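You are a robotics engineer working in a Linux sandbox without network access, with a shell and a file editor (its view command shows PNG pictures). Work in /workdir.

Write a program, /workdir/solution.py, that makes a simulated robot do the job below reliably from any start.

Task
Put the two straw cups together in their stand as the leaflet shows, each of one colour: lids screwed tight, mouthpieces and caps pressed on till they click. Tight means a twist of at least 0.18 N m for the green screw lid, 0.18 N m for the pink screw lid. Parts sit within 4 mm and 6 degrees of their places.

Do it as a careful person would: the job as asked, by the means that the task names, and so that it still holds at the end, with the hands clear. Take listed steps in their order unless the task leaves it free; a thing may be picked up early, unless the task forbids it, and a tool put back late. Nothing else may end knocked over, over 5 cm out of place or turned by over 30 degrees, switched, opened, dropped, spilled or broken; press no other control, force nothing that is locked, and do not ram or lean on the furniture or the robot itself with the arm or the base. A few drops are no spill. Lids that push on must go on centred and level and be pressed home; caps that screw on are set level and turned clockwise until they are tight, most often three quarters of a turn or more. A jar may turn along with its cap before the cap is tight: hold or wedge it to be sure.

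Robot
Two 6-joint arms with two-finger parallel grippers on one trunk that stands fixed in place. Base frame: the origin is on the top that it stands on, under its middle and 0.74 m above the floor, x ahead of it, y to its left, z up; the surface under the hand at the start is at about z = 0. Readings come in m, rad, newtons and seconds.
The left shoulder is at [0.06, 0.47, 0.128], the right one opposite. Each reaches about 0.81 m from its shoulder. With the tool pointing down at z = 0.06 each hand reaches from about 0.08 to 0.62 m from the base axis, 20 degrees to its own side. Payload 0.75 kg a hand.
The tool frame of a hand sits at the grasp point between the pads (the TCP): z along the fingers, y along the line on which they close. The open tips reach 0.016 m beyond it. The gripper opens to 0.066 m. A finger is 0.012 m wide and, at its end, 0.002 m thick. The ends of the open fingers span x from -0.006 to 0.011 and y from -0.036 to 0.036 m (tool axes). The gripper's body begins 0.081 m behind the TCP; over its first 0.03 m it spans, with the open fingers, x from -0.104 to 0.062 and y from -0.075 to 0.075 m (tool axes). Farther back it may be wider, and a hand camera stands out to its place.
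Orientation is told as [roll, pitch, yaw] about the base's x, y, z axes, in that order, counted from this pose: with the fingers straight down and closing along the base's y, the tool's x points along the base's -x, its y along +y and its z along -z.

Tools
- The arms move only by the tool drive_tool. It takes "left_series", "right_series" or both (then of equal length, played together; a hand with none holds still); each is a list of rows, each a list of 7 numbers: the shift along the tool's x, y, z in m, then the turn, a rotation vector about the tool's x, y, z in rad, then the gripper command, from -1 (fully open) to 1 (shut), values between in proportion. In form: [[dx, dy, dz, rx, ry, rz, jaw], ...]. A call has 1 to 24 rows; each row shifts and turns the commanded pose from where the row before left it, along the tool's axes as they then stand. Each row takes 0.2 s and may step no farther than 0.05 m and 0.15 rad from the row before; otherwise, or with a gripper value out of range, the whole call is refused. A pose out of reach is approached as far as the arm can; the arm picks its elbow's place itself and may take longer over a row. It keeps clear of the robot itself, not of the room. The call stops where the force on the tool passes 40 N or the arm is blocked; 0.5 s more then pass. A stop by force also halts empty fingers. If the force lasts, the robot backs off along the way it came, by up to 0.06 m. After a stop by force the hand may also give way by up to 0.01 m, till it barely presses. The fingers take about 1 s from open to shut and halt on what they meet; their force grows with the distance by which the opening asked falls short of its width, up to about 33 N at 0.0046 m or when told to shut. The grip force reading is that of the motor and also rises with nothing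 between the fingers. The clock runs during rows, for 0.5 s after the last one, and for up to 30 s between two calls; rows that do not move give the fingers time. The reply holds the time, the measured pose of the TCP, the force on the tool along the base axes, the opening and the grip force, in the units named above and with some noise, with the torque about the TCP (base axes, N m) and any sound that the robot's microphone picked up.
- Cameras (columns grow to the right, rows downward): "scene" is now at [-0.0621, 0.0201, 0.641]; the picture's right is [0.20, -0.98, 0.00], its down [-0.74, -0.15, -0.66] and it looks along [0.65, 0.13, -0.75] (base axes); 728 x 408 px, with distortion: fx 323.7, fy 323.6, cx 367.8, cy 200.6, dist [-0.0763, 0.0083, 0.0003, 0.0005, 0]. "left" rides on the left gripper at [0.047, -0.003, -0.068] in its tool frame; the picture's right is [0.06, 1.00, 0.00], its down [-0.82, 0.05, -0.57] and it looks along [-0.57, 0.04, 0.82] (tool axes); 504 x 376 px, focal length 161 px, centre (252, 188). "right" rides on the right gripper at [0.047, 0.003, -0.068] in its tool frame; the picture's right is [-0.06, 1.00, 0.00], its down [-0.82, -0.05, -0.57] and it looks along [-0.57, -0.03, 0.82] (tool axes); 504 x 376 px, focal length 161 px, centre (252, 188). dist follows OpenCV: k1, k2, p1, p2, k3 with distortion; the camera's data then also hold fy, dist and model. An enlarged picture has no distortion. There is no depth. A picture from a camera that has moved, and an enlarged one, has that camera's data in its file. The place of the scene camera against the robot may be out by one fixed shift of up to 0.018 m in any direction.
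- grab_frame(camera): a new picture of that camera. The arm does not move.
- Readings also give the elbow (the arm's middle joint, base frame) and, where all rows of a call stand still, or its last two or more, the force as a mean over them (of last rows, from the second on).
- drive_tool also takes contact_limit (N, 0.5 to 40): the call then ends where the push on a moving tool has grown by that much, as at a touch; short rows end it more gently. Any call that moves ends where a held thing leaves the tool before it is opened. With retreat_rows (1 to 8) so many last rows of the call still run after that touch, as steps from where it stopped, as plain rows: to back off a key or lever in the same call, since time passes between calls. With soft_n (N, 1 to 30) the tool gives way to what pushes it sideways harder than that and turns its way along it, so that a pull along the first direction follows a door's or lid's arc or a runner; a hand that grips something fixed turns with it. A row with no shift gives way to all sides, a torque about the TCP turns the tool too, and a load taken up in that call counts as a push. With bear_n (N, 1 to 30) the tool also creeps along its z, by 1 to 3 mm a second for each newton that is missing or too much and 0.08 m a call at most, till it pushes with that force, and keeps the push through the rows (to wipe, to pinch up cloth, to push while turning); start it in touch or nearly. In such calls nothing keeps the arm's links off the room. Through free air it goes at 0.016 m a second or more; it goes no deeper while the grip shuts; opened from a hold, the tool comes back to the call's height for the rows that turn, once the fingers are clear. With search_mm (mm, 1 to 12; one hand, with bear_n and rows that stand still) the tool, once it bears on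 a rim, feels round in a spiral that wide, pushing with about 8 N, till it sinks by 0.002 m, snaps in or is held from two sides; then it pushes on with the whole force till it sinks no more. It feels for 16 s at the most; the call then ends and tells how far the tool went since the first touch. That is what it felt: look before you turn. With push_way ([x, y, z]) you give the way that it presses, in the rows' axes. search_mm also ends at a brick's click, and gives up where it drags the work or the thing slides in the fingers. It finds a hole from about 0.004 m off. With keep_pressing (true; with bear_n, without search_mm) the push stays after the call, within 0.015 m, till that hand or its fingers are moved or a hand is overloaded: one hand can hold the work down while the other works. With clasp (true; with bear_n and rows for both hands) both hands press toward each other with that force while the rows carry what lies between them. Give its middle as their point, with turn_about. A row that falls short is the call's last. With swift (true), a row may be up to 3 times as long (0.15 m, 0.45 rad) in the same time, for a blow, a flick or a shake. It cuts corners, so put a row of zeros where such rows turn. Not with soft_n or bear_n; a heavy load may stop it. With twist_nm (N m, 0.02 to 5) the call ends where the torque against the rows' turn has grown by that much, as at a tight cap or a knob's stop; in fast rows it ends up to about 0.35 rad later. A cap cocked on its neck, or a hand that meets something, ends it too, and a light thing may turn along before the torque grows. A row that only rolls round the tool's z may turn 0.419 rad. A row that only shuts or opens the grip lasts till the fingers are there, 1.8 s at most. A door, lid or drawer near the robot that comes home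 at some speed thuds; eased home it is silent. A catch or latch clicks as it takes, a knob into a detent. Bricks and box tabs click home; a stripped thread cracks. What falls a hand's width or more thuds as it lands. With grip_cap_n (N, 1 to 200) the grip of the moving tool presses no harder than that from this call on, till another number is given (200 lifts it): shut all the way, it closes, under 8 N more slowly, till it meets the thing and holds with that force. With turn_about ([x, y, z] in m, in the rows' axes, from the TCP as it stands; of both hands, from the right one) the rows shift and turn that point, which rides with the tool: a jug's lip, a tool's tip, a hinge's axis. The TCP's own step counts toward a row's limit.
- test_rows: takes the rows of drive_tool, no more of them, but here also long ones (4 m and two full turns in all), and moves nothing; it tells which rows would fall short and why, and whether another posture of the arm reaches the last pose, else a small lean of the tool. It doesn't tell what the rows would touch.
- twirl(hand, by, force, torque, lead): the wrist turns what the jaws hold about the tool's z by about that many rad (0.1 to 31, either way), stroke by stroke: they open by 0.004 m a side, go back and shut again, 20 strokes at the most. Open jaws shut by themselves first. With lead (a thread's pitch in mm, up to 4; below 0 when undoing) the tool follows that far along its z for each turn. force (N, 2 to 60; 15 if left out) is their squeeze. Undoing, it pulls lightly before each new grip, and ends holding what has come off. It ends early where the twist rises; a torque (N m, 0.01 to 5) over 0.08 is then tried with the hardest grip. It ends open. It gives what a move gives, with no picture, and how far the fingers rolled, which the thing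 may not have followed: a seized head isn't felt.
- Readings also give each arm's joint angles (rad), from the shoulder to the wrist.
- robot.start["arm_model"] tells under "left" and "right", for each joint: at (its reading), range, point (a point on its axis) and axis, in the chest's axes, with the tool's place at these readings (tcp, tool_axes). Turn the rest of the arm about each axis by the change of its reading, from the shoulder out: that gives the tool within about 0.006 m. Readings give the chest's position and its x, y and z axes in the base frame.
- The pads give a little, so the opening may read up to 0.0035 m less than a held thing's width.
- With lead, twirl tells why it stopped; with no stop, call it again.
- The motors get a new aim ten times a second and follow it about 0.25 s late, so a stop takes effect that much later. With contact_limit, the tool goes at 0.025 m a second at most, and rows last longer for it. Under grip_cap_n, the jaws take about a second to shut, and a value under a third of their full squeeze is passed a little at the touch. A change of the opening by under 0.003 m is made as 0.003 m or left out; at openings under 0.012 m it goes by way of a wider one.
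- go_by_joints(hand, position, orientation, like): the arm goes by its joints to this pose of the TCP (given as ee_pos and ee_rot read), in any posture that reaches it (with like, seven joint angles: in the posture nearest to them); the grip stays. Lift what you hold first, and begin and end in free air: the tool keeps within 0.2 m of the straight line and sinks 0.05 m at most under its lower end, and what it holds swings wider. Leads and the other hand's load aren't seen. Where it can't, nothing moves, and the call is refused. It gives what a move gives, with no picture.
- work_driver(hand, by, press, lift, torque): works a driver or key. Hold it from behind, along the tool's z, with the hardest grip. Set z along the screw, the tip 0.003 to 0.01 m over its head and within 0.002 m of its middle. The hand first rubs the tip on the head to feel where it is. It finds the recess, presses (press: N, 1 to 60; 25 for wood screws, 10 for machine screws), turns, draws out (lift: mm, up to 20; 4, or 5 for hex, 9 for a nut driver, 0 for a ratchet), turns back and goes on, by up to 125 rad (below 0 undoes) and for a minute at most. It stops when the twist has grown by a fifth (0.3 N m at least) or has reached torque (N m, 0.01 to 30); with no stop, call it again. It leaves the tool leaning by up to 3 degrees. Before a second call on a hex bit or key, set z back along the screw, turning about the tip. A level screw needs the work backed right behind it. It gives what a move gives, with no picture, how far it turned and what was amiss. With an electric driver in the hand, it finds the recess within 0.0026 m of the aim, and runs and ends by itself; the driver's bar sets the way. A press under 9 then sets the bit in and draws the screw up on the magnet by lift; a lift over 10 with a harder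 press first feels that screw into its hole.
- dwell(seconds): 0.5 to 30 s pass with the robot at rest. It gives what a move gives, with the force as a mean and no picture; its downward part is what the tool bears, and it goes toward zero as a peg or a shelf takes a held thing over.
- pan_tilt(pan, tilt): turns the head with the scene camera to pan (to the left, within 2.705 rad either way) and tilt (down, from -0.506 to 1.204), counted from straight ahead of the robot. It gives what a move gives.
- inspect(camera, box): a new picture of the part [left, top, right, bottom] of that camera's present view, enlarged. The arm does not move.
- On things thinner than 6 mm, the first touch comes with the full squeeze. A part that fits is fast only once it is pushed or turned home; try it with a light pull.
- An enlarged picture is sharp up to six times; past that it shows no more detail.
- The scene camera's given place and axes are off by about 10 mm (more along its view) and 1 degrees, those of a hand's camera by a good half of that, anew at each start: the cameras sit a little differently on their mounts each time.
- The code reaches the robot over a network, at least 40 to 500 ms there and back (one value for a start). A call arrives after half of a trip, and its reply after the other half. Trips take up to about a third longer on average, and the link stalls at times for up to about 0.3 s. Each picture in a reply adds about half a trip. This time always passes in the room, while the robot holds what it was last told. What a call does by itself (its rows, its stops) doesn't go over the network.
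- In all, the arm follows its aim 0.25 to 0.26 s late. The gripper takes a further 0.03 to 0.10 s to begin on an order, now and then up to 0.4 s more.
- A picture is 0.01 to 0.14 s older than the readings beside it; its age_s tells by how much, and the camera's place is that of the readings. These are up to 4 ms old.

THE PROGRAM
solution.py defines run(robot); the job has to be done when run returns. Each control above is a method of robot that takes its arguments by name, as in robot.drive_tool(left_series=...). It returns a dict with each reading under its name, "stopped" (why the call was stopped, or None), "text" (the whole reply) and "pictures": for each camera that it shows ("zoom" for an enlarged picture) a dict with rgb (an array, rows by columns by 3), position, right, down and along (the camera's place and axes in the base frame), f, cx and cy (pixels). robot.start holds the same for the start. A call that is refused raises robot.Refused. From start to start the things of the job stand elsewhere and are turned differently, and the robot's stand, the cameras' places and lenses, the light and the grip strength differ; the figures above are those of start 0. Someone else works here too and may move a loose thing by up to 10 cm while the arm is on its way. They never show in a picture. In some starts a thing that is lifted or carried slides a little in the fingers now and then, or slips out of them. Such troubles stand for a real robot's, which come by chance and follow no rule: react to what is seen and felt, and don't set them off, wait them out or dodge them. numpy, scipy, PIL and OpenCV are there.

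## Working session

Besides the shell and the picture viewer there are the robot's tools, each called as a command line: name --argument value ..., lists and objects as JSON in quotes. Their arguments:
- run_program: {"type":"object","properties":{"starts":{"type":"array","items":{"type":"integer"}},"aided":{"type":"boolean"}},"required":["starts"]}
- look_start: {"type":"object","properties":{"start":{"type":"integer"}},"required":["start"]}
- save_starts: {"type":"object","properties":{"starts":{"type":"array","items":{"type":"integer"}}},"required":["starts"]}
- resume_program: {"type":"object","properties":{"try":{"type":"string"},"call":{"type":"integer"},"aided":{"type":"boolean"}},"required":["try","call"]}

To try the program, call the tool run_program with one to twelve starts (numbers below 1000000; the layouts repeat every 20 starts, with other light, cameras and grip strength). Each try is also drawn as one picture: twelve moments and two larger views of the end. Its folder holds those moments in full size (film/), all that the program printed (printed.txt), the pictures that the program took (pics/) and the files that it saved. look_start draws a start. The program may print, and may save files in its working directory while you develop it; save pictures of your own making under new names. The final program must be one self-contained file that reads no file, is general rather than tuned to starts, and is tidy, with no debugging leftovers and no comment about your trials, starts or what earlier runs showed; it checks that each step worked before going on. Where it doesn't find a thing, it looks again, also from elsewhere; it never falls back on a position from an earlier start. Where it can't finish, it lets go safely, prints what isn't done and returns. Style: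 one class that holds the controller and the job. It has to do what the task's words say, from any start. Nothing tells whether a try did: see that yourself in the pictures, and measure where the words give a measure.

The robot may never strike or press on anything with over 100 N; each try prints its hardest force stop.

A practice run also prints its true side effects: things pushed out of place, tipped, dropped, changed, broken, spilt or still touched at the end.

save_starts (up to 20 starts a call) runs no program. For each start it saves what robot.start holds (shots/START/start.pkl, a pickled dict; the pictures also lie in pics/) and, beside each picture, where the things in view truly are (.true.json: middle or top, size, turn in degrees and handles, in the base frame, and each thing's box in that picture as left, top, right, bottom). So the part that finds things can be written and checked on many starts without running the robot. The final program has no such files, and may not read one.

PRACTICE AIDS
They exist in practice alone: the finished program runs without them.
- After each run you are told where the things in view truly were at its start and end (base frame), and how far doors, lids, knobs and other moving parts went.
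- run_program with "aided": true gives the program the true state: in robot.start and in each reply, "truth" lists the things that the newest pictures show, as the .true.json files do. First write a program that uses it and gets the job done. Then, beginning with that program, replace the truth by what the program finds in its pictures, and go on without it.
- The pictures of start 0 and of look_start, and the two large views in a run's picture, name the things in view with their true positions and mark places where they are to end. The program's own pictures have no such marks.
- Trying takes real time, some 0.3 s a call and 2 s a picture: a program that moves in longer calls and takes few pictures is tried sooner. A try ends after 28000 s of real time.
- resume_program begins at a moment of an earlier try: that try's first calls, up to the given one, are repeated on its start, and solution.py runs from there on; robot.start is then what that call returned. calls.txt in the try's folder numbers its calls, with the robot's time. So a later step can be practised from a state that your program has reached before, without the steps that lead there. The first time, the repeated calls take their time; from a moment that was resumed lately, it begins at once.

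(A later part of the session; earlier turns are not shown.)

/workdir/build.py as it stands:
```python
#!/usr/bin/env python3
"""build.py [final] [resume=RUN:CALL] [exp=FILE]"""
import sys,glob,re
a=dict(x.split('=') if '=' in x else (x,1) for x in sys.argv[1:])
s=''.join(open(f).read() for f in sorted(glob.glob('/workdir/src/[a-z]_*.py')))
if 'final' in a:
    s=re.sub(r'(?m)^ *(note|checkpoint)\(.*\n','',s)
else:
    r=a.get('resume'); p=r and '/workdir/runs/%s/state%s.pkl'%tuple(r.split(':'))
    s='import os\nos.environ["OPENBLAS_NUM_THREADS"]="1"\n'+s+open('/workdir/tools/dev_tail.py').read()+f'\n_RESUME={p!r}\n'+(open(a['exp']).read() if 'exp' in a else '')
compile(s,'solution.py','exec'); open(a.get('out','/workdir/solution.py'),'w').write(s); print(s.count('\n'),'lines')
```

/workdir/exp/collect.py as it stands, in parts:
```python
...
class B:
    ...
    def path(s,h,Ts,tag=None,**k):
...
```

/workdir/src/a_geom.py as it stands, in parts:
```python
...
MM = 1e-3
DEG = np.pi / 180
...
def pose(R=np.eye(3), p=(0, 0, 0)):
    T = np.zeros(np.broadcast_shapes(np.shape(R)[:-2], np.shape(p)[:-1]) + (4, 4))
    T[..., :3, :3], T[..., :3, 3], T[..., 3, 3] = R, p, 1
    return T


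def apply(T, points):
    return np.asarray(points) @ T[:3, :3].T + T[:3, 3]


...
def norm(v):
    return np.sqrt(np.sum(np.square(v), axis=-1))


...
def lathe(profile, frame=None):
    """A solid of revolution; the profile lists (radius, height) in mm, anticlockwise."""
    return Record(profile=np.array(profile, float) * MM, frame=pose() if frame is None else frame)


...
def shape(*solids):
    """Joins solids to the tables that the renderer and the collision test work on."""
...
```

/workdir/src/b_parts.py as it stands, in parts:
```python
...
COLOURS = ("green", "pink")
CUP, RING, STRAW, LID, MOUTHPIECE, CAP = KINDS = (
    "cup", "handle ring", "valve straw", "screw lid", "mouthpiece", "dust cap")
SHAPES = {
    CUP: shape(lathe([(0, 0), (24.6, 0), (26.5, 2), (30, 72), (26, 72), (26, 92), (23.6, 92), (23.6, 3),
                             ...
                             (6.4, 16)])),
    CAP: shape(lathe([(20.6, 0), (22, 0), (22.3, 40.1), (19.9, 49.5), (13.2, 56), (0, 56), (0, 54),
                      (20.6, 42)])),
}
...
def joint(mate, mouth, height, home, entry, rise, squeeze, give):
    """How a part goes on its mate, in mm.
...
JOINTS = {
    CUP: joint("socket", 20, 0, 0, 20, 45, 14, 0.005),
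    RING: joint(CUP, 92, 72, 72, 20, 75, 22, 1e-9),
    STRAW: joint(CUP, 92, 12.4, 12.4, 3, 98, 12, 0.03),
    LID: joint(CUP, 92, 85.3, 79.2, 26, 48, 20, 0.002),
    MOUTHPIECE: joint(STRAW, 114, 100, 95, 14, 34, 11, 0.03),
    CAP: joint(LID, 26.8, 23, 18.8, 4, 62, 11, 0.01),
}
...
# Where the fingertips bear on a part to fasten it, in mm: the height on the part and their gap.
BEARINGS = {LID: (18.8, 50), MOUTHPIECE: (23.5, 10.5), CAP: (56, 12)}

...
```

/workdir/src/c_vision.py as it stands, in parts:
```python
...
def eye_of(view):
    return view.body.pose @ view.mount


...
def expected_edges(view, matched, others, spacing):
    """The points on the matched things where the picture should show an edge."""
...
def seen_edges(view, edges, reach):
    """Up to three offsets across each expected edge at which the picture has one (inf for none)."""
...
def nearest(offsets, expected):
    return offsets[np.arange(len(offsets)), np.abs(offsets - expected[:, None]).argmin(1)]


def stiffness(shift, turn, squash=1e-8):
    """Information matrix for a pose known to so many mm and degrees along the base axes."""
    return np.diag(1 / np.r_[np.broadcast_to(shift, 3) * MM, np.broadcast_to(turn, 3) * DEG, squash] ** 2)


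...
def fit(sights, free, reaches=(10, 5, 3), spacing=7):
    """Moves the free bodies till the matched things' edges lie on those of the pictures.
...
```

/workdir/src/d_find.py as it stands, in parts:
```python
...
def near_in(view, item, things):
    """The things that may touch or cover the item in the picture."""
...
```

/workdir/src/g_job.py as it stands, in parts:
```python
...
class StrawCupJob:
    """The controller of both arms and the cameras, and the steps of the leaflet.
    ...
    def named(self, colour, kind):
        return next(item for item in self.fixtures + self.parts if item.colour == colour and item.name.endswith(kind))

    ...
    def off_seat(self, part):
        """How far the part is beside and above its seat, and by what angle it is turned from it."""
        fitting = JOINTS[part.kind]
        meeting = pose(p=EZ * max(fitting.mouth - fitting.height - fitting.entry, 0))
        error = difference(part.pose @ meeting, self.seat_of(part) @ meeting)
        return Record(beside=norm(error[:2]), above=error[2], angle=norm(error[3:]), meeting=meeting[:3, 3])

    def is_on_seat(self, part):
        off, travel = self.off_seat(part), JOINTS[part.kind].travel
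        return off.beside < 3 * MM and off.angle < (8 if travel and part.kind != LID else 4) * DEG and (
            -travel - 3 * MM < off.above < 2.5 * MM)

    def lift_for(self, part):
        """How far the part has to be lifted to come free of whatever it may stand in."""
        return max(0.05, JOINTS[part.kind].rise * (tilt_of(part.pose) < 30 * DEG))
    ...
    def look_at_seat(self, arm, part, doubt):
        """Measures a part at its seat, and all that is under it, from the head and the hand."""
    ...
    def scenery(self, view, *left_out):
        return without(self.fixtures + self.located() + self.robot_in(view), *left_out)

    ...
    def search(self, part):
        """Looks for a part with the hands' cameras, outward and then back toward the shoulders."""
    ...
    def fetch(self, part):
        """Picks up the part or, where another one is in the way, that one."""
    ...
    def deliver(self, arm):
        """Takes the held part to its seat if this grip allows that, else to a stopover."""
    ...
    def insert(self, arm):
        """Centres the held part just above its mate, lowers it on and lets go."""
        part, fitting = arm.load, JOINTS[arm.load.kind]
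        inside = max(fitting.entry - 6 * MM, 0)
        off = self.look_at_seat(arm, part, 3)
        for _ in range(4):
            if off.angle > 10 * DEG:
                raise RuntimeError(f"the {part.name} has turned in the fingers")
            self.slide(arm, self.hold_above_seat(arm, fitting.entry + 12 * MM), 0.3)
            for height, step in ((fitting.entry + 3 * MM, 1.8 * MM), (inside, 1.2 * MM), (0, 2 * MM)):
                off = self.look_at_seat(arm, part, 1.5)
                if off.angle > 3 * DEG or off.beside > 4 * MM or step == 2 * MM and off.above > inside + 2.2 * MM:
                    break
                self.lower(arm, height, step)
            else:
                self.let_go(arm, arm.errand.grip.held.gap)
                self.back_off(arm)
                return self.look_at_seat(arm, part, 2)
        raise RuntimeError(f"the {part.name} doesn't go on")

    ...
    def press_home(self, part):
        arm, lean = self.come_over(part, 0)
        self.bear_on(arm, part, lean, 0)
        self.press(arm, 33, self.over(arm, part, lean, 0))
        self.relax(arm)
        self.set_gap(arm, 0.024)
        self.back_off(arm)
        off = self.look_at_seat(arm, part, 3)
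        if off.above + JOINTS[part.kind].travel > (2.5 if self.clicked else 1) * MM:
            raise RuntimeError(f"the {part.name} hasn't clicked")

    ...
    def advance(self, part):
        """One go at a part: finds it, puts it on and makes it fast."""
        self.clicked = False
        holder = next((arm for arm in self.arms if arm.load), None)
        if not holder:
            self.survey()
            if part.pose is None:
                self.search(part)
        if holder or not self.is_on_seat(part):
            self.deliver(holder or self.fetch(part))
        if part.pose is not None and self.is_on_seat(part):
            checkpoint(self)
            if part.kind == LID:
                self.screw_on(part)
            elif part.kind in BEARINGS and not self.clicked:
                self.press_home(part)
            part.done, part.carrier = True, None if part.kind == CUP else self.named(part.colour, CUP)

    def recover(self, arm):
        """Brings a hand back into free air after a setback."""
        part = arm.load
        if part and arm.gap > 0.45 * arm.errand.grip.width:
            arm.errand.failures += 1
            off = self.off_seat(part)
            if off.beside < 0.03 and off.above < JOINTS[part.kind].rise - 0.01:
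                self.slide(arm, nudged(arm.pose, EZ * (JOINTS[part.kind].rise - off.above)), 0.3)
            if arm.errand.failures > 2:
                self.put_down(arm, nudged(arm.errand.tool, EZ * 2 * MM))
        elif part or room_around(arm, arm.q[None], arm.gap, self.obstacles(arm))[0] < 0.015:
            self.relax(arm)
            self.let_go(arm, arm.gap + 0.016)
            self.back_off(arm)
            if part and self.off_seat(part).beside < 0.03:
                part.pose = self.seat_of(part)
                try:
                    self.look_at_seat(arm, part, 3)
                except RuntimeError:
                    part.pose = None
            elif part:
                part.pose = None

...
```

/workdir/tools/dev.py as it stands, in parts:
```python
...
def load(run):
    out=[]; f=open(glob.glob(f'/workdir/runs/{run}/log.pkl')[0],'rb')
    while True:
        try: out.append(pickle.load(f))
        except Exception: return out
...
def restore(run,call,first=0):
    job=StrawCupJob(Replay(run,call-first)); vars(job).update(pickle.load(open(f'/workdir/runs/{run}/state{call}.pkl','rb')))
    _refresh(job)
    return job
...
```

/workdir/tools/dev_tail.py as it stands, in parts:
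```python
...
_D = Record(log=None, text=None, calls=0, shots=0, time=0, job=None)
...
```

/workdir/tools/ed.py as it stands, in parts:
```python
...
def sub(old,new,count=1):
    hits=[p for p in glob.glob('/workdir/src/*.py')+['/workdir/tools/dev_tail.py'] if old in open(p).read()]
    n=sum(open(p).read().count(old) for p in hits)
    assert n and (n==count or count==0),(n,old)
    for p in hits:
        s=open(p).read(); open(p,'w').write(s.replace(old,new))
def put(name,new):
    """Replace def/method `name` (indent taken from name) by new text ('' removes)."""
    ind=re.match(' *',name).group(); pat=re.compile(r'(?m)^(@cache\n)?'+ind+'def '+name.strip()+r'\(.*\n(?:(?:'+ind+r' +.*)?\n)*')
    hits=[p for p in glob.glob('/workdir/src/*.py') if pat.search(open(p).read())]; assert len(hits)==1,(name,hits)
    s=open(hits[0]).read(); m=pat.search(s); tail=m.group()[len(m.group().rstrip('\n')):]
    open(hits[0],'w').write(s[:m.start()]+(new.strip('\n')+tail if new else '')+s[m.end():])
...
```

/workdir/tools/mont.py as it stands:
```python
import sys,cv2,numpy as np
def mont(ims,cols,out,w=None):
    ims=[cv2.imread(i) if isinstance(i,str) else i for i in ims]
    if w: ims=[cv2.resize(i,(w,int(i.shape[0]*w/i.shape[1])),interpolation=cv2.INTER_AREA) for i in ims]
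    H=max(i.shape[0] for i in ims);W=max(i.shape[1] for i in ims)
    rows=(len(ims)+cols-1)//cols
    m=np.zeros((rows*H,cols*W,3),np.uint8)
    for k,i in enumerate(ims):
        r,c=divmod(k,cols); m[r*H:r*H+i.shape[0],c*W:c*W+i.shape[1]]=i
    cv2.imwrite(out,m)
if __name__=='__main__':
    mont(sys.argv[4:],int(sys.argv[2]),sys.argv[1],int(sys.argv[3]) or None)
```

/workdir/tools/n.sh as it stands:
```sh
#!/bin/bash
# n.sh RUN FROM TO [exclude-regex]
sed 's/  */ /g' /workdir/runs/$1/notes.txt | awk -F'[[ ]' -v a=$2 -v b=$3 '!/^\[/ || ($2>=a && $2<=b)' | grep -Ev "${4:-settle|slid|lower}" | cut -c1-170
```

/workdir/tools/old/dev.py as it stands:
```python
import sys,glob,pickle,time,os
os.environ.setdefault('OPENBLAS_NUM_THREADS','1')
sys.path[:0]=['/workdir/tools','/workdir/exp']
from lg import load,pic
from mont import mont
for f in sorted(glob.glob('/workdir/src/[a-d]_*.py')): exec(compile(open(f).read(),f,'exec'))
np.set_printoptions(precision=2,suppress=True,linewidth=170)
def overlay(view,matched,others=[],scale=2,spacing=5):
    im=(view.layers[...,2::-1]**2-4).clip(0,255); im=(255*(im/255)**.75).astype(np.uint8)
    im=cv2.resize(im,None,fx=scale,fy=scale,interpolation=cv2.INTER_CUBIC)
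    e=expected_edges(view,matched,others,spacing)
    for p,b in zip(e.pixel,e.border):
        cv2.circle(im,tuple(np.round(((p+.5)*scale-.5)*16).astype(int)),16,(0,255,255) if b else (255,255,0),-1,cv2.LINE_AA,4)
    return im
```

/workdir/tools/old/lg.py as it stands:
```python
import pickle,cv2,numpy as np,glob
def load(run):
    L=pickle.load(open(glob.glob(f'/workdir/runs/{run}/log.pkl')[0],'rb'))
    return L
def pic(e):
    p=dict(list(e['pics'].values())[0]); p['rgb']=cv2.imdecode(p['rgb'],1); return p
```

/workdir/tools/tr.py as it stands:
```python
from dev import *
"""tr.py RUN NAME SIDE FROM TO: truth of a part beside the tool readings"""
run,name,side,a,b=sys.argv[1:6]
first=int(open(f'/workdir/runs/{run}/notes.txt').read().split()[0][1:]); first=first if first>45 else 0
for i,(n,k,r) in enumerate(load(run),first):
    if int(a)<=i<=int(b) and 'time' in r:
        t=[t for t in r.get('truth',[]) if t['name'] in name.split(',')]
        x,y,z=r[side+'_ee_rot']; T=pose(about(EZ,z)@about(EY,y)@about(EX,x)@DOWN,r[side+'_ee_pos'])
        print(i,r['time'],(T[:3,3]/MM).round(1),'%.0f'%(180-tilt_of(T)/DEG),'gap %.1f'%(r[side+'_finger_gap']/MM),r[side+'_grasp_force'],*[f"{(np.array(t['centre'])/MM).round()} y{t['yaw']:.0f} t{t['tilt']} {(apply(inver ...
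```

```bash
cd /workdir; R=runs/026_start1; python3 tools/mont.py pics/a.png 3 620 $R/o061_m.jpg $R/o062_m.jpg $R/o063_m.jpg $R/o064_m.jpg $R/o077_m.jpg $R/o078_m.jpg; grep -A8 -i '"green dust cap' shots/1/pics/*scene.true.json | head -30; python3 - <<E
import json
for t in json.load(open([f for f in __import__('glob').glob('shots/1/pics/*scene*.true.json')][0])):
    print(t) if 'green' in str(t) else 0
E
```

```text
{"time_s": 0.0, "things": [{"name": "green cup", "centre": [0.116, 0.27, 0.046], "size": [0.06, 0.06, 0.092], "yaw": 154.0, "tilt": 0, "foot_top_z": [0.0, 0.092], "box": [194, 260, 242, 302]}, {"name": "green handle ring", "centre": [0.298, 0.379, 0.033], "size": [0.121, 0.065, 0.047], "yaw": 167.0, "tilt": 0, "foot_top_z": [0.009, 0.056], "box": [167, 183, 200, 233]}, {"name": "green valve straw", "centre": [0.273, 0.29, 0.027], "size": [0.05, 0.05, 0.114], "yaw": -33.0, "tilt": 75, "foot_top_z": [-0.021, 0.075], "box": [210, 204, 241, 230]}, {"name": "pink cup", "centre": [0.211, 0.153, 0.055], "size": [0.06, 0.06, 0.092], "yaw": -170.0, "tilt": 0, "foot_top_z": [0.009, 0.101], "box": [261, 207, 298, 250]}, {"name": "pink handle ring", "centre": [0.388, -0.235, 0.039], "size": [0.121, 0.065, 0.047], "yaw": -90.0, "tilt": 0, "foot_top_z": [0.015, 0.062], "box": [421, 136, 471, 161]}, {"name": "pink valve straw", "centre": [0.488, -0.218, 0.057], "size": [0.05, 0.05, 0.114], "yaw": 110.0, "tilt": 0, "foot_top_z": [0.0, 0.114], "box": [424, 99, 445, 134]}, {"name": "green screw lid", "centre": [0.187, 0.035, 0.023], "size": [0.06, 0.06, 0.027], "yaw": -75.0, "tilt": 0, "foot_top_z": [0.009, 0.036], "box": [326, 227, 355, 258]}, {"name": "green mouthpiece", "centre": [0.211, 0.222, 0.017], "size": [0.017, 0.017, 0.038], "yaw": -75.0, "tilt": 90, "foot_top_z":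 [0.007, 0.028], "box": [248, 230, 257, 249]}, {"name": "green dust cap", "centre": [0.499, 0.395, 0.022], "size": [0.045, 0.045, 0.056], "yaw": -19.0, "tilt": 90, "foot_top_z": [-0.002, 0.047], "box": [183, 134, 210, 153]}, {"name": "pink screw lid", "centre": [0.225, -0.24, 0.023], "size": [0.06, 0.06, 0.027], "yaw": -90.0, "tilt": 0, "foot_top_z": [0.009, 0.036], "box": [449, 201, 478, 229]}, {"name": "pink mouthpiece", "centre": [0.235, -0.07, 0.017], "size": [0.017, 0.017, 0.038], "yaw": -59.0, "tilt": 90, "foot_top_z": [0.007, 0.028], "box": [378, 209, 394, 225]}, {"name": "pink dust cap", "centre": [0.145, -0.091, 0.022], "size": [0.045, 0.045, 0.056], "yaw": -18.0, "tilt": 90, "foot_top_z": [0.0, 0.045], "box": [390, 240, 415, 272]}, {"name": "white cup stand", "centre": [0.31, 0.05, 0.024], "size": [0.23, 0.088, 0.03], "yaw": -90.0, "tilt": 0, "foot_top_z": [0.009, 0.039], "box": [281, 174, 383, 216]}, {"name": "straw cup board", "centre": [0.31, 0.05, 0.044], "size": [0.72, 0.27, 0.087], "yaw": -90.0, "tilt": 0, "foot_top_z": [0.0, 0.087], "box": [167, 135, 498, 266]}, {"name": "straw cup leaflet", "centre": [0.59, 0.079, 0.133], "size": [0.42, 0.193, 0.265], "yaw": -89.0, "tilt": 0, "foot_top_z": [0.0, 0.265], "box": [206, 7, 397, 147]}]}
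```

View /workdir/pics/a.png

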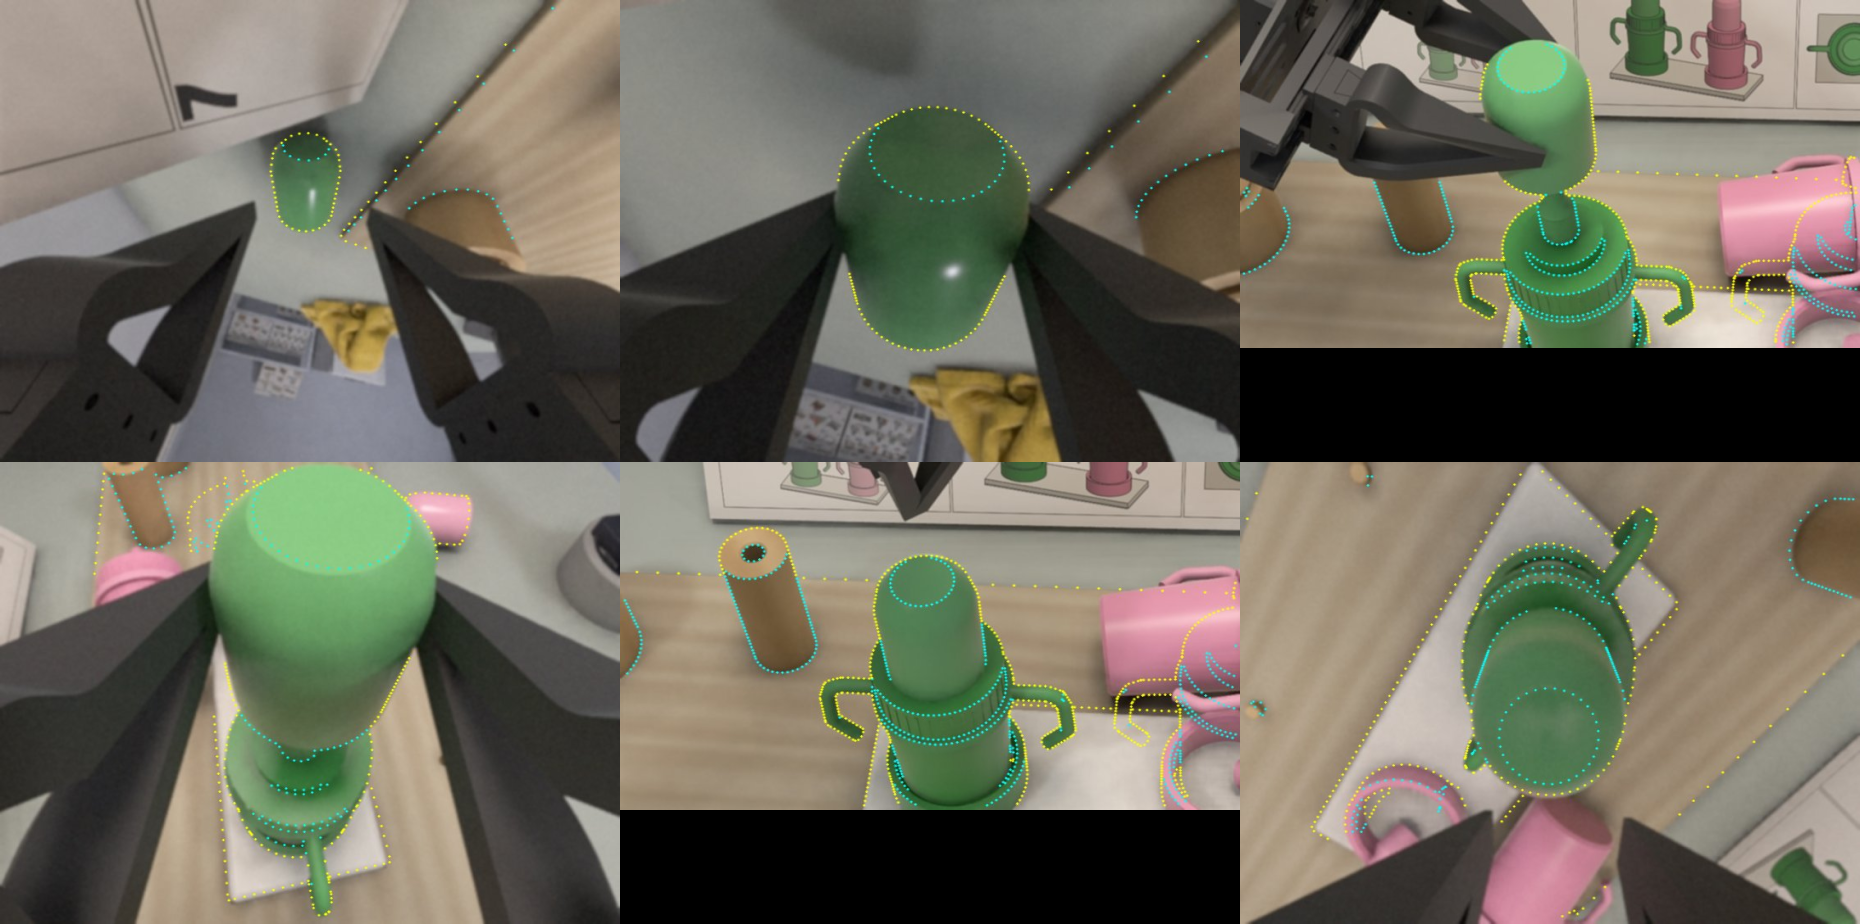

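```bash
cd /workdir; cat tools/dev.py; cat tools/ed.py | head -40; sed -n 1,203p src/a_geom.py | grep -n -A22 "^def lathe"
```

```text
import sys,glob,pickle,time,os,json
os.environ.setdefault('OPENBLAS_NUM_THREADS','1')
sys.path[:0]=['/workdir/tools']
from mont import mont
for f in sorted(glob.glob('/workdir/src/[a-z]_*.py'))+['/workdir/tools/dev_tail.py']: exec(compile(open(f).read(),f,'exec'))
U=np.repeat([MM,DEG],3)
def load(run):
    out=[]; f=open(glob.glob(f'/workdir/runs/{run}/log.pkl')[0],'rb')
    while True:
        try: out.append(pickle.load(f))
        except Exception: return out
def dec(r): return {**r,'pictures':{c:{**p,'rgb':cv2.imdecode(p['rgb'],1)} for c,p in r['pictures'].items()}}
class Replay:
    """Plays a log back; skips ahead to the next call of the asked name."""
    Refused=KeyError
    def __init__(s,run,at=0): s.L=load(run); s.start=dec(s.L[0][2]); s.i=at
    def __getattr__(s,name):
        def call(**k):
            s.i+=1
            while s.L[s.i][0]!=name: s.i+=1
            _D.calls=s.i; return dec(s.L[s.i][2])
        return call
def restore(run,call,first=0):
    job=StrawCupJob(Replay(run,call-first)); vars(job).update(pickle.load(open(f'/workdir/runs/{run}/state{call}.pkl','rb')))
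    _refresh(job)
    return job
class Fake:
    """Ideal arms without pictures."""
    Refused=KeyError
    def __init__(s,start):
        s.start=start; s.r=dict(start); s.n=0
    def drive_tool(s,**k):
        from scipy.spatial.transform import Rotation as Ro
        for h in SIDES:
            rows=k.get(h+'_series')
            if not rows: continue
            assert len(rows)<=24
            T=pose(Ro.from_euler('xyz',s.r[h+'_ee_rot']).as_matrix()@DOWN,s.r[h+'_ee_pos'])
            for r in rows:
                assert norm(r[:3])<=.05 and norm(r[3:6])<=.15,r
                T=T@pose(rot(r[3:6]),r[:3])
            s.n+=len(rows)*.2+.7
            s.r={**s.r,h+'_ee_pos':T[:3,3],h+'_ee_rot':Ro.from_matrix(T[:3,:3]@DOWN).as_euler('xyz'),h+'_finger_gap':.033*(1-r[6]),'stopped':None}
        return s.r
def layout(n):
    d,im,v=pickle.load(open(f'/workdir/shots/L{n}.pkl','rb')); j=StrawCupJob.__new__(StrawCupJob); vars(j).update(d); return j,im,v
import re,glob
def sub(old,new,count=1):
    hits=[p for p in glob.glob('/workdir/src/*.py')+['/workdir/tools/dev_tail.py'] if old in open(p).read()]
    n=sum(open(p).read().count(old) for p in hits)
    assert n and (n==count or count==0),(n,old)
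    for p in hits:
        s=open(p).read(); open(p,'w').write(s.replace(old,new))
def put(name,new):
    """Replace def/method `name` (indent taken from name) by new text ('' removes)."""
    ind=re.match(' *',name).group(); pat=re.compile(r'(?m)^(@cache\n)?'+ind+'def '+name.strip()+r'\(.*\n(?:(?:'+ind+r' +.*)?\n)*')
    hits=[p for p in glob.glob('/workdir/src/*.py') if pat.search(open(p).read())]; assert len(hits)==1,(name,hits)
    s=open(hits[0]).read(); m=pat.search(s); tail=m.group()[len(m.group().rstrip('\n')):]
    open(hits[0],'w').write(s[:m.start()]+(new.strip('\n')+tail if new else '')+s[m.end():])
def show(*names):
    for name in names:
        for p in sorted(glob.glob('/workdir/src/*.py')):
            for m in re.finditer(r'(?m)^( *)def '+name+r'\(.*\n(?:(?:\1 +.*)?\n)*',open(p).read()): print(m.group().rstrip()+'\n')
if __name__=='__main__':
    import sys; show(*sys.argv[1:])
94:def lathe(profile, frame=None):
95-    """A solid of revolution; the profile lists (radius, height) in mm, anticlockwise."""
96-    return Record(profile=np.array(profile, float) * MM, frame=pose() if frame is None else frame)
97-
98-
99-def rod(a, b, radius):
100-    a, b = np.array(a, float), np.array(b, float)
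101-    length = norm(b - a)
102-    return lathe([(0, 0), (radius, 0), (radius, length), (0, length)],
103-                 pose(swing(EZ, unit(b - a)), a * MM))
104-
105-
106-def block(corners):
107-    """The convex solid around the corners (mm), with its faces and its edges."""
108-    corners = np.array(corners, float) * MM
109-    hull = ConvexHull(corners)
110-    edges = [np.r_[corners[np.delete(face, k)].ravel(), hull.equations[i, :3], hull.equations[j, :3]]
111-             for i, face in enumerate(hull.simplices) for k, j in enumerate(hull.neighbors[i])
112-             if i < j and hull.equations[i, :3] @ hull.equations[j, :3] < 0.99]
113-    return Record(corners=corners, planes=np.unique(hull.equations.round(8), axis=0),
114-                  edges=np.array(edges))
115-
116-
```

```bash
cd /workdir; ls runs/026_start1/*.pkl | tr '\n' ' '; cat > tools/capfit.py <<'E'
from dev import *
import copy
scenes=[]
orig=StrawCupJob.measure
def measure(self,arm,views,part,*a,**k):
    r=orig(self,arm,views,part,*a,**k)
    if r and part.kind==CAP:
        for v in views:
            v2=Record(**{**vars(v),'body':Record(pose=eye_of(v)),'mount':pose()})
            scenes.append((v2,Record(**{**vars(part),'carrier':None}),[Record(**{**vars(t),'carrier':None}) for t in near_in(v,part,self.scenery(v,part))]))
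    return r
StrawCupJob.measure=measure
_D.text=open('/dev/null','w'); os.chdir('/tmp')
j=restore('026_start1',int(sys.argv[1]),611)
try: j.advance(j.named('green',CAP))
except Exception as e: print('end',e)
print(len(scenes))
pickle.dump(scenes,open('/tmp/capscenes.pkl','wb'))
E
tools/n.sh 026_start1 800 818 | grep checkpoint
```

```text
runs/026_start1/log.pkl runs/026_start1/state611.pkl runs/026_start1/state658.pkl runs/026_start1/state683.pkl runs/026_start1/state732.pkl runs/026_start1/state749.pkl runs/026_start1/state753.pkl runs/026_start1/state786.pkl runs/026_start1/state793.pkl runs/026_start1/state798.pkl runs/026_start1/state802.pkl runs/026_start1/state811.pkl runs/026_start1/state849.pkl [802 o56] checkpoint 1023.90
[811 o59] checkpoint 1040.00
```

```bash
cd /workdir/tools; python3 capfit.py 811; cat > capfit2.py <<'E'
from dev import *
from scipy.optimize import least_squares
scenes=pickle.load(open('/tmp/capscenes.pkl','rb'))
def form(p): return shape(lathe([(20.6,0),(p[0],0),(p[1],p[2]),(p[3],p[4]),(p[5],p[6]),(0,p[6]),(0,54),(20.6,42)]))
p=np.array([22,22.3,40.1,19.9,49.5,13.2,56.])
def cost(p,refit=True):
    f=form(p); tot=n=0; ol=[]
    for v,part,oth in scenes:
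        t=Record(**{**vars(part),'shape':f})
        fit([(v,[t],oth)],[(t,stiffness(.5,.7,1e-8))],(5,4),7)
        e=expected_edges(v,[t],oth,5); o=seen_edges(v,e,5); r=np.abs(nearest(o,np.zeros(len(o)))).clip(0,5)
        w=1/max(len(r),40); tot+=w*np.sum(np.log1p((r/.7)**2)); ol.append((t.match.outline,t.match.detail))
    return tot,np.mean(ol,0)
best,m=cost(p); print(best,m)
for it,s in enumerate((1,.6,.3)):
    for i in range(7):
        for sg in (1,-1):
            while True:
                q=p.copy(); q[i]+=sg*s*(.3,.3,1.5,.4,1,.4,.4)[i]; c,mm=cost(q)
                if c<best-1e-3: best,p,m=c,q,mm
                else: break
    print(best,m,p,flush=True)
E
time python3 capfit2.py
```

```text
Traceback (most recent call last):
  File "/workdir/tools/capfit.py", line 13, in <module>
    _D.text=open('/dev/null','w'); os.chdir('/tmp')
    ^^
NameError: name '_D' is not defined
Traceback (most recent call last):
  File "/workdir/tools/capfit2.py", line 3, in <module>
    scenes=pickle.load(open('/tmp/capscenes.pkl','rb'))
                       ~~~~^^^^^^^^^^^^^^^^^^^^^^^^^^^
FileNotFoundError: [Errno 2] No such file or directory: '/tmp/capscenes.pkl'

real	0m0.469s
user	0m0.388s
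sys	0m0.056s
```

```bash
cd /workdir/tools; sed -i 's/^_D.text=/import dev; dev._D.text=/' capfit.py; python3 capfit.py 811 && time python3 capfit2.py
```

```text
18Traceback (most recent call last):
  File "/workdir/tools/capfit2.py", line 14, in <module>
    best,m=cost(p); print(best,m)
           ~~~~^^^
  File "/workdir/tools/capfit2.py", line 10, in cost
    fit([(v,[t],oth)],[(t,stiffness(.5,.7,1e-8))],(5,4),7)
    ~~~^^^^^^^^^^^^^^^^^^^^^^^^^^^^^^^^^^^^^^^^^^^^^^^^^^^
  File "/workdir/src/c_vision.py", line 259, in fit
    edges = expected_edges(view, matched, others, spacing)
  File "/workdir/src/c_vision.py", line 157, in expected_edges
    for i, c in enumerate(contour(item, view, spacing) for item in matched)])
                ~~~~~~~~~^^^^^^^^^^^^^^^^^^^^^^^^^^^^^^^^^^^^^^^^^^^^^^^^^^
  File "/workdir/src/c_vision.py", line 157, in <genexpr>
    for i, c in enumerate(contour(item, view, spacing) for item in matched)])
                          ~~~~~~~^^^^^^^^^^^^^^^^^^^^^
  File "/workdir/src/c_vision.py", line 112, in contour
    form, T = item.shape, squashed(item)
                          ~~~~~~~~^^^^^^
  File "/workdir/src/a_geom.py", line 169, in squashed
    hand = item.carrier.pose
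           ^^^^^^^^^^^^^^^^^
AttributeError: 'NoneType' object has no attribute 'pose'

real	0m0.580s
user	0m0.443s
sys	0m0.101s
```

```bash
cd /workdir/tools; sed -i "s/Record(\*\*{\*\*vars(part),'carrier':None})/Record(**{**vars(part),'carrier':Record(pose=arm.pose)})/" capfit.py; python3 capfit.py 811 && time python3 capfit2.py
```

```text
18
21.71862132123631 [0.83 0.64]
14.072894834737712 [0.82 0.86] [22.3 22.  40.1 19.5 49.5 14.  54.8]
13.836775186444843 [0.83 0.86] [22.48 22.   40.1  19.5  49.5  14.   54.8 ]
13.438006588067477 [0.83 0.86] [22.48 22.   40.1  19.62 49.2  14.   54.92]
real	0m18.734s
user	0m18.317s
sys	0m0.373s
```

```bash
cd /workdir/tools; cat > capfit3.py <<'E'
from dev import *
scenes=pickle.load(open('/tmp/capscenes.pkl','rb'))
def form(p): return shape(lathe([(20.6,0),(p[0],0),(p[7],p[8]),(p[1],p[2]),(p[3],p[4]),(p[5],p[6]),(0,p[6]),(0,53),(20,42)]))
p=np.array([22.48,22.,40.1,19.62,49.2,14.,54.92,22.3,12])
def cost(p,show=False):
    f=form(p); tot=n=0; ol=[]; rows=[]
    for v,part,oth in scenes:
        t=Record(**{**vars(part),'shape':f})
        fit([(v,[t],oth)],[(t,stiffness(1,1.5,.01 if t.squash else 1e-8))],(5,4),7)
        e=expected_edges(v,[t],oth,5); o=seen_edges(v,e,5); rs=nearest(o,np.zeros(len(o))); r=np.abs(rs).clip(0,5)
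        w=1/max(len(r),40); tot+=w*np.sum(np.log1p((r/.7)**2)); ol.append((t.match.outline,t.match.detail))
        rows.append(np.c_[apply(inverse(t.pose),e.point)[:,2]/MM,rs,e.border])
    if show:
        print(np.round(ol,2).T); R=np.vstack(rows); R=R[R[:,2]>0]
        for a,b in zip([-1,.5,10,20,30,39,41,48,50,54],[.5,10,20,30,39,41,48,50,54,60]):
            s=R[(R[:,0]>=a)&(R[:,0]<b),1]; print(a,len(s),np.isinf(s).mean().round(2),np.median(s[np.isfinite(s)]).round(2),end=' | ')
    return tot,np.mean(ol,0)
best,m=cost(p); print(best,m)
for it,s in enumerate((1,1,.5,.3)):
    for i in range(9):
        for sg in (1,-1):
            while True:
                q=p.copy(); q[i]+=sg*s*(.3,.3,1.5,.4,1,.4,.4,.3,3)[i]; c,mm=cost(q)
                if c<best-1e-2: best,p,m=c,q,mm
                else: break
    print(best,m,p,flush=True)
cost(p,True)
E
python3 capfit3.py
```

```text
13.128076329790913 [0.84 0.87]
12.646626181508761 [0.84 0.88] [22.18 22.   38.6  19.62 49.2  14.   54.92 22.3  12.  ]
12.646626181508761 [0.84 0.88] [22.18 22.   38.6  19.62 49.2  14.   54.92 22.3  12.  ]
11.898098171742989 [0.86 0.88] [22.18 22.   39.35 19.82 48.7  14.   54.72 22.3  13.5 ]
11.898098171742989 [0.86 0.88] [22.18 22.   39.35 19.82 48.7  14.   54.72 22.3  13.5 ]
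[[0.97 0.96 0.85 0.61 0.71 0.88 0.86 1.   1.   1.   0.93 0.96 0.81 0.72 0.81 0.86 0.8  0.76]
 [1.   0.61 0.93 0.98 0.94 0.94 0.97 0.95 0.98 0.93 0.94 0.92 0.85 0.86 0.91 0.68 0.8  0.73]]
-1 80 0.15 0.06 | 0.5 38 0.53 -0.13 | 10 57 0.42 -0.53 | 20 77 0.13 -0.69 | 30 81 0.02 -0.22 | 39 92 0.0 -0.18 | 41 86 0.0 0.21 | 48 304 0.04 0.1 | 50 42 0.0 -0.15 | 54 113 0.0 0.02 | 
```

```bash
cd /workdir; ls runs/026_start1 | grep -v -E "^o[0-9]|state"; cd tools; python3 tr.py 026_start1 'green dust cap,green screw lid' left 843 875 | cut -c1-150 | awk 'NR%2'; python3 ed.py locate judge
```

```text
calls.txt
film
film.png
log.pkl
notes.txt
pics
printed.txt
solution.py
845 1085.9 [324.6 129.  159.7] 75 gap 42.9 8.7 [310. 118. 111.] y129 t0 [-44.  10.  26.] [310. 118. 148.] y60 t2 [-9. 12. 16.]
847 1089.4 [333.8 175.5 173.7] 75 gap 54.9 0.0 [310. 118. 111.] y129 t0 [-46.   9.  75.] [309. 119. 146.] y61 t0 [-12.  13.  65.]
851 1099.5 [303.  131.8 241.8] 10 gap 18.8 0.0 [310. 118. 111.] y129 t0 [  5.   6. 131.] [309. 119. 146.] y61 t0 [ 1.  3. 97.]
857 1109.5 [311.1 120.7 203.2] 4 gap 18.8 0.0 [310. 118. 111.] y129 t0 [-2.  4. 92.] [309. 119. 146.] y61 t0 [-1.  1. 57.]
859 1111.7 [311.3 120.5 195.1] 4 gap 18.8 0.0 [310. 118. 111.] y129 t0 [-2.  3. 84.] [309. 119. 146.] y61 t0 [-0.  1. 49.]
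861 1113.8 [310.5 121.6 193. ] 4 gap 18.8 0.2 [310. 119. 111.] y129 t0 [-3.  4. 82.] [309. 119. 146.] y61 t0 [-2.  1. 47.]
863 1116.0 [309.7 122.7 193.9] 4 gap 18.8 0.0 [309. 118. 111.] y129 t0 [-5.  2. 83.] [309. 118. 146.] y61 t0 [-4.  0. 48.]
865 1118.5 [310.3 121.8 194.8] 4 gap 12.0 0.1 [309. 118. 111.] y129 t0 [-4.  2. 84.] [309. 118. 146.] y61 t0 [-3. -0. 49.]
867 1120.7 [311.4 120.5 192.5] 4 gap 12.0 0.0 [310. 118. 111.] y129 t0 [-1.  3. 81.] [310. 118. 146.] y61 t0 [-1.  0. 47.]
869 1123.0 [310.8 121.1 192.8] 4 gap 12.0 0.1 [309. 118. 111.] y129 t0 [-1.  2. 82.] [309. 118. 145.] y61 t1 [-1. -0. 48.]
871 1125.6 [310.8 121.5 192.2] 4 gap 12.0 0.1 [309. 119. 111.] y129 t0 [-0.  2. 81.] [309. 119. 145.] y61 t0 [-0.  0. 47.]
873 1129.1 [311.4 122.9 241.6] 4 gap 23.9 0.1 [310. 118. 111.] y128 t0 [ -2.   4. 131.] [310. 118. 145.] y60 t0 [-2.  2. 97.]
def locate(view, parts, known, supports, leaflet):
    """Placed copies of parts of one colour that together explain the picture best."""
    weights = evidence(view, parts[0].colour, known)
    printed = covered(view, [thing("print", PRINT, leaflet.pose)]) > 0
    options = {part.name: [] for part in parts}
    before = [placed(part, part.pose) for part in parts if part.pose is not None]
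    for guess in before + guesses(view, parts, weights, printed):
        sight = (view, [guess], near_in(view, guess, known))
        fit([sight], [(guess, stiffness(6, (5, 5, 12)))], (9, 6, 4), 5)
        if set_down(view, guess, supports) and not behind(leaflet, guess):
            fit([sight], [(guess, stiffness(1.5, (2, 2, 4)))], (4, 3), 5)
            judge(view, guess, weights)
            if guess.seen > 0.2 and guess.missed < 0.3 and guess.worth > 0.15 * guess.area:
                options[guess.name].append(guess)
    options = [[None] + sorted(found, key=lambda g: -g.worth / g.area)[:8] for found in options.values()]
    total = np.zeros([len(found) for found in options], np.float32)
    for i, first in enumerate(options):
        np.moveaxis(total, i, -1)[...] += [0 if a is None else a.worth - 0.1 * a.area for a in first]
        for j, second in enumerate(options[:i]):
            np.moveaxis(total, (i, j), (-2, -1))[...] -= [[conflict(a, b) for b in second] for a in first]
    return [found[k] for found, k in zip(options, np.unravel_index(total.argmax(), total.shape)) if k]

def judge(view, item, weights):
    """Notes how well the picture bears out a fitted thing."""
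    item.mask, item.corner = silhouette(view, item.shape, item.pose)
    votes, match = window(weights, item.corner, item.mask.shape[::-1]) * item.mask, item.match
    item.area = max(item.mask.sum(), 1)
    item.seen, item.missed = votes.clip(0).sum() / item.area, -votes.clip(None, 0).sum() / item.area
    item.claim = votes.clip(0)
    item.worth = ((item.seen - 1.5 * item.missed) * item.area
                  + 8 * (match.outline - 0.5) * match.outer + 8 * (match.detail - 0.4) * match.inner)
    item.sure = (item.seen > 0.55 and item.missed < 0.1 and match.outline > 0.78 and match.count > 15
                 and (match.detail - 0.5) * match.inner > -3)
```

```bash
cd /workdir
python3 - <<'E'
import sys; sys.path.insert(0,'tools')
from ed import *
sub("""[(20.6, 0), (22, 0), (22.3, 40.1), (19.9, 49.5), (13.2, 56), (0, 56), (0, 54),
                      (20.6, 42)]""","""[(20.6, 0), (22.2, 0), (22, 39.3), (19.8, 48.7), (14, 54.9), (0, 54.9), (0, 53),
                      (20.3, 41)]""")
sub("CAP: joint(LID, 26.8, 23, 18.8, 4, 62, 11, 0.01)","CAP: joint(LID, 26.8, 20.6, 19.2, 6.2, 64, 11, 0.01)")
sub("CAP: (56, 12)","CAP: (55, 12)")
put('    is_on_seat','''
    def is_on_seat(self, part):
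        """Whether the part sits on its mate; a push fit does so as soon as it has been entered."""
        off, fitting = self.off_seat(part), JOINTS[part.kind]
        angle, above = (10 * DEG, fitting.entry - 2.5 * MM) if part.kind in PUSH_FITS else (4 * DEG, 2.5 * MM)
        return off.beside < 3 * MM and off.angle < angle and -fitting.travel - 3 * MM < off.above < above
''')
sub("""SHAPES = {""","""PUSH_FITS = MOUTHPIECE, CAP
SHAPES = {""")
sub("""                if off.angle > 3 * DEG or off.beside > 4 * MM or step == 2 * MM and off.above > inside + 2.2 * MM:
                    break""","""                if off.above > inside + 2.2 * MM and (step == 2 * MM or off.angle > 3 * DEG or off.beside > 4 * MM):
                    break""")
sub("inside = max(fitting.entry - 6 * MM, 0)","inside = max(fitting.entry - 5 * MM, 0)")
sub("""        if off.above + JOINTS[part.kind].travel > (2.5 if self.clicked else 1) * MM:""",
"""        if off.above + travel > (2.5 * MM if self.clicked else travel / 4):""")
sub("""        off = self.look_at_seat(arm, part, 3)
        if off.above + travel""","""        off, travel = self.look_at_seat(arm, part, 3), JOINTS[part.kind].travel
        if off.above + travel""")
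sub("if part and arm.gap > 0.45 * arm.errand.grip.width:","if part and arm.gap > 0.45 * arm.errand.grip.width and not self.is_on_seat(part):")
sub("""        self.clicked = False
        holder""","""        holder""")
sub("""            self.deliver(holder or self.fetch(part))""","""            self.clicked = False
            self.deliver(holder or self.fetch(part))""")
E
cat > tools/end.py <<'E'
from dev import *
"""end.py RUNGLOB: verdict from the logged truth (aided) and the troubles noted"""
Z={CUP:65,RING:74,STRAW:88,LID:111,MOUTHPIECE:146,CAP:145}
import re
for d in sorted(glob.glob('/workdir/runs/'+sys.argv[1]),key=lambda s:int(s.split('start')[1])):
    run=os.path.basename(d); last={}; t=0
    f=open(d+'/log.pkl','rb')
    while True:
        try: n,k,r=pickle.load(f)
        except Exception: break
        t=r.get('time',t)
        for x in r.get('truth',[]): last[x['name']]=x
    bad=[]
    if last:
        s=last['white cup stand']; a=(s['yaw']+90)*DEG; ys=[]
        for c,sg in zip(COLOURS,(1,-1)):
            p=np.array(s['centre'][:2])/MM+68*sg*np.array([-np.sin(a),np.cos(a)])*np.sign(np.cos(a))
            for kd in KINDS:
                x=last[f'{c} {kd}']; e=np.array(x['centre'])/MM-np.r_[p,Z[kd]]
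                if norm(e[:2])>3 or abs(e[2])>1.01 or x['tilt']>3: bad.append(f"{c[0]}.{kd.split()[-1][:5]}{e.round().astype(int)}t{x['tilt']}")
            ys.append((last[f'{c} {RING}']['yaw']-s['yaw']+90)%180-90)
        print(run,'t',t,'yaw',ys,'OK' if not bad else 'BAD '+' '.join(bad))
    else: print(run,'t',t)
    for l in open(d+'/notes.txt'):
        if re.search('TROUBLE|CRASH|thud|crack|STOPOVER|put down',l): print('    ',re.sub(' +',' ',l.strip())[:110])
E
./build.py; python3 tools/end.py '026*' | head -5
```

```text
1870 lines
026_start1 t 1134.5 yaw [0.0, -84.0] BAD p.cup[ 80  22 -27]t87 p.ring[ 80  12 -35]t87 p.straw[ 83  -1 -50]t87 p.lid[ 85 -24 -71]t87 p.mouth[  -2  -21 -109]t52 p.cap[-165  -73 -123]t90
     [749 o37] TROUBLE the pink mouthpiece has turned in the fingers
     [753 o40] TROUBLE the pink mouthpiece isn't where it should be
     [780 o49] HEARD thud
     [783 o51] TROUBLE the pink mouthpiece isn't where it should be
```

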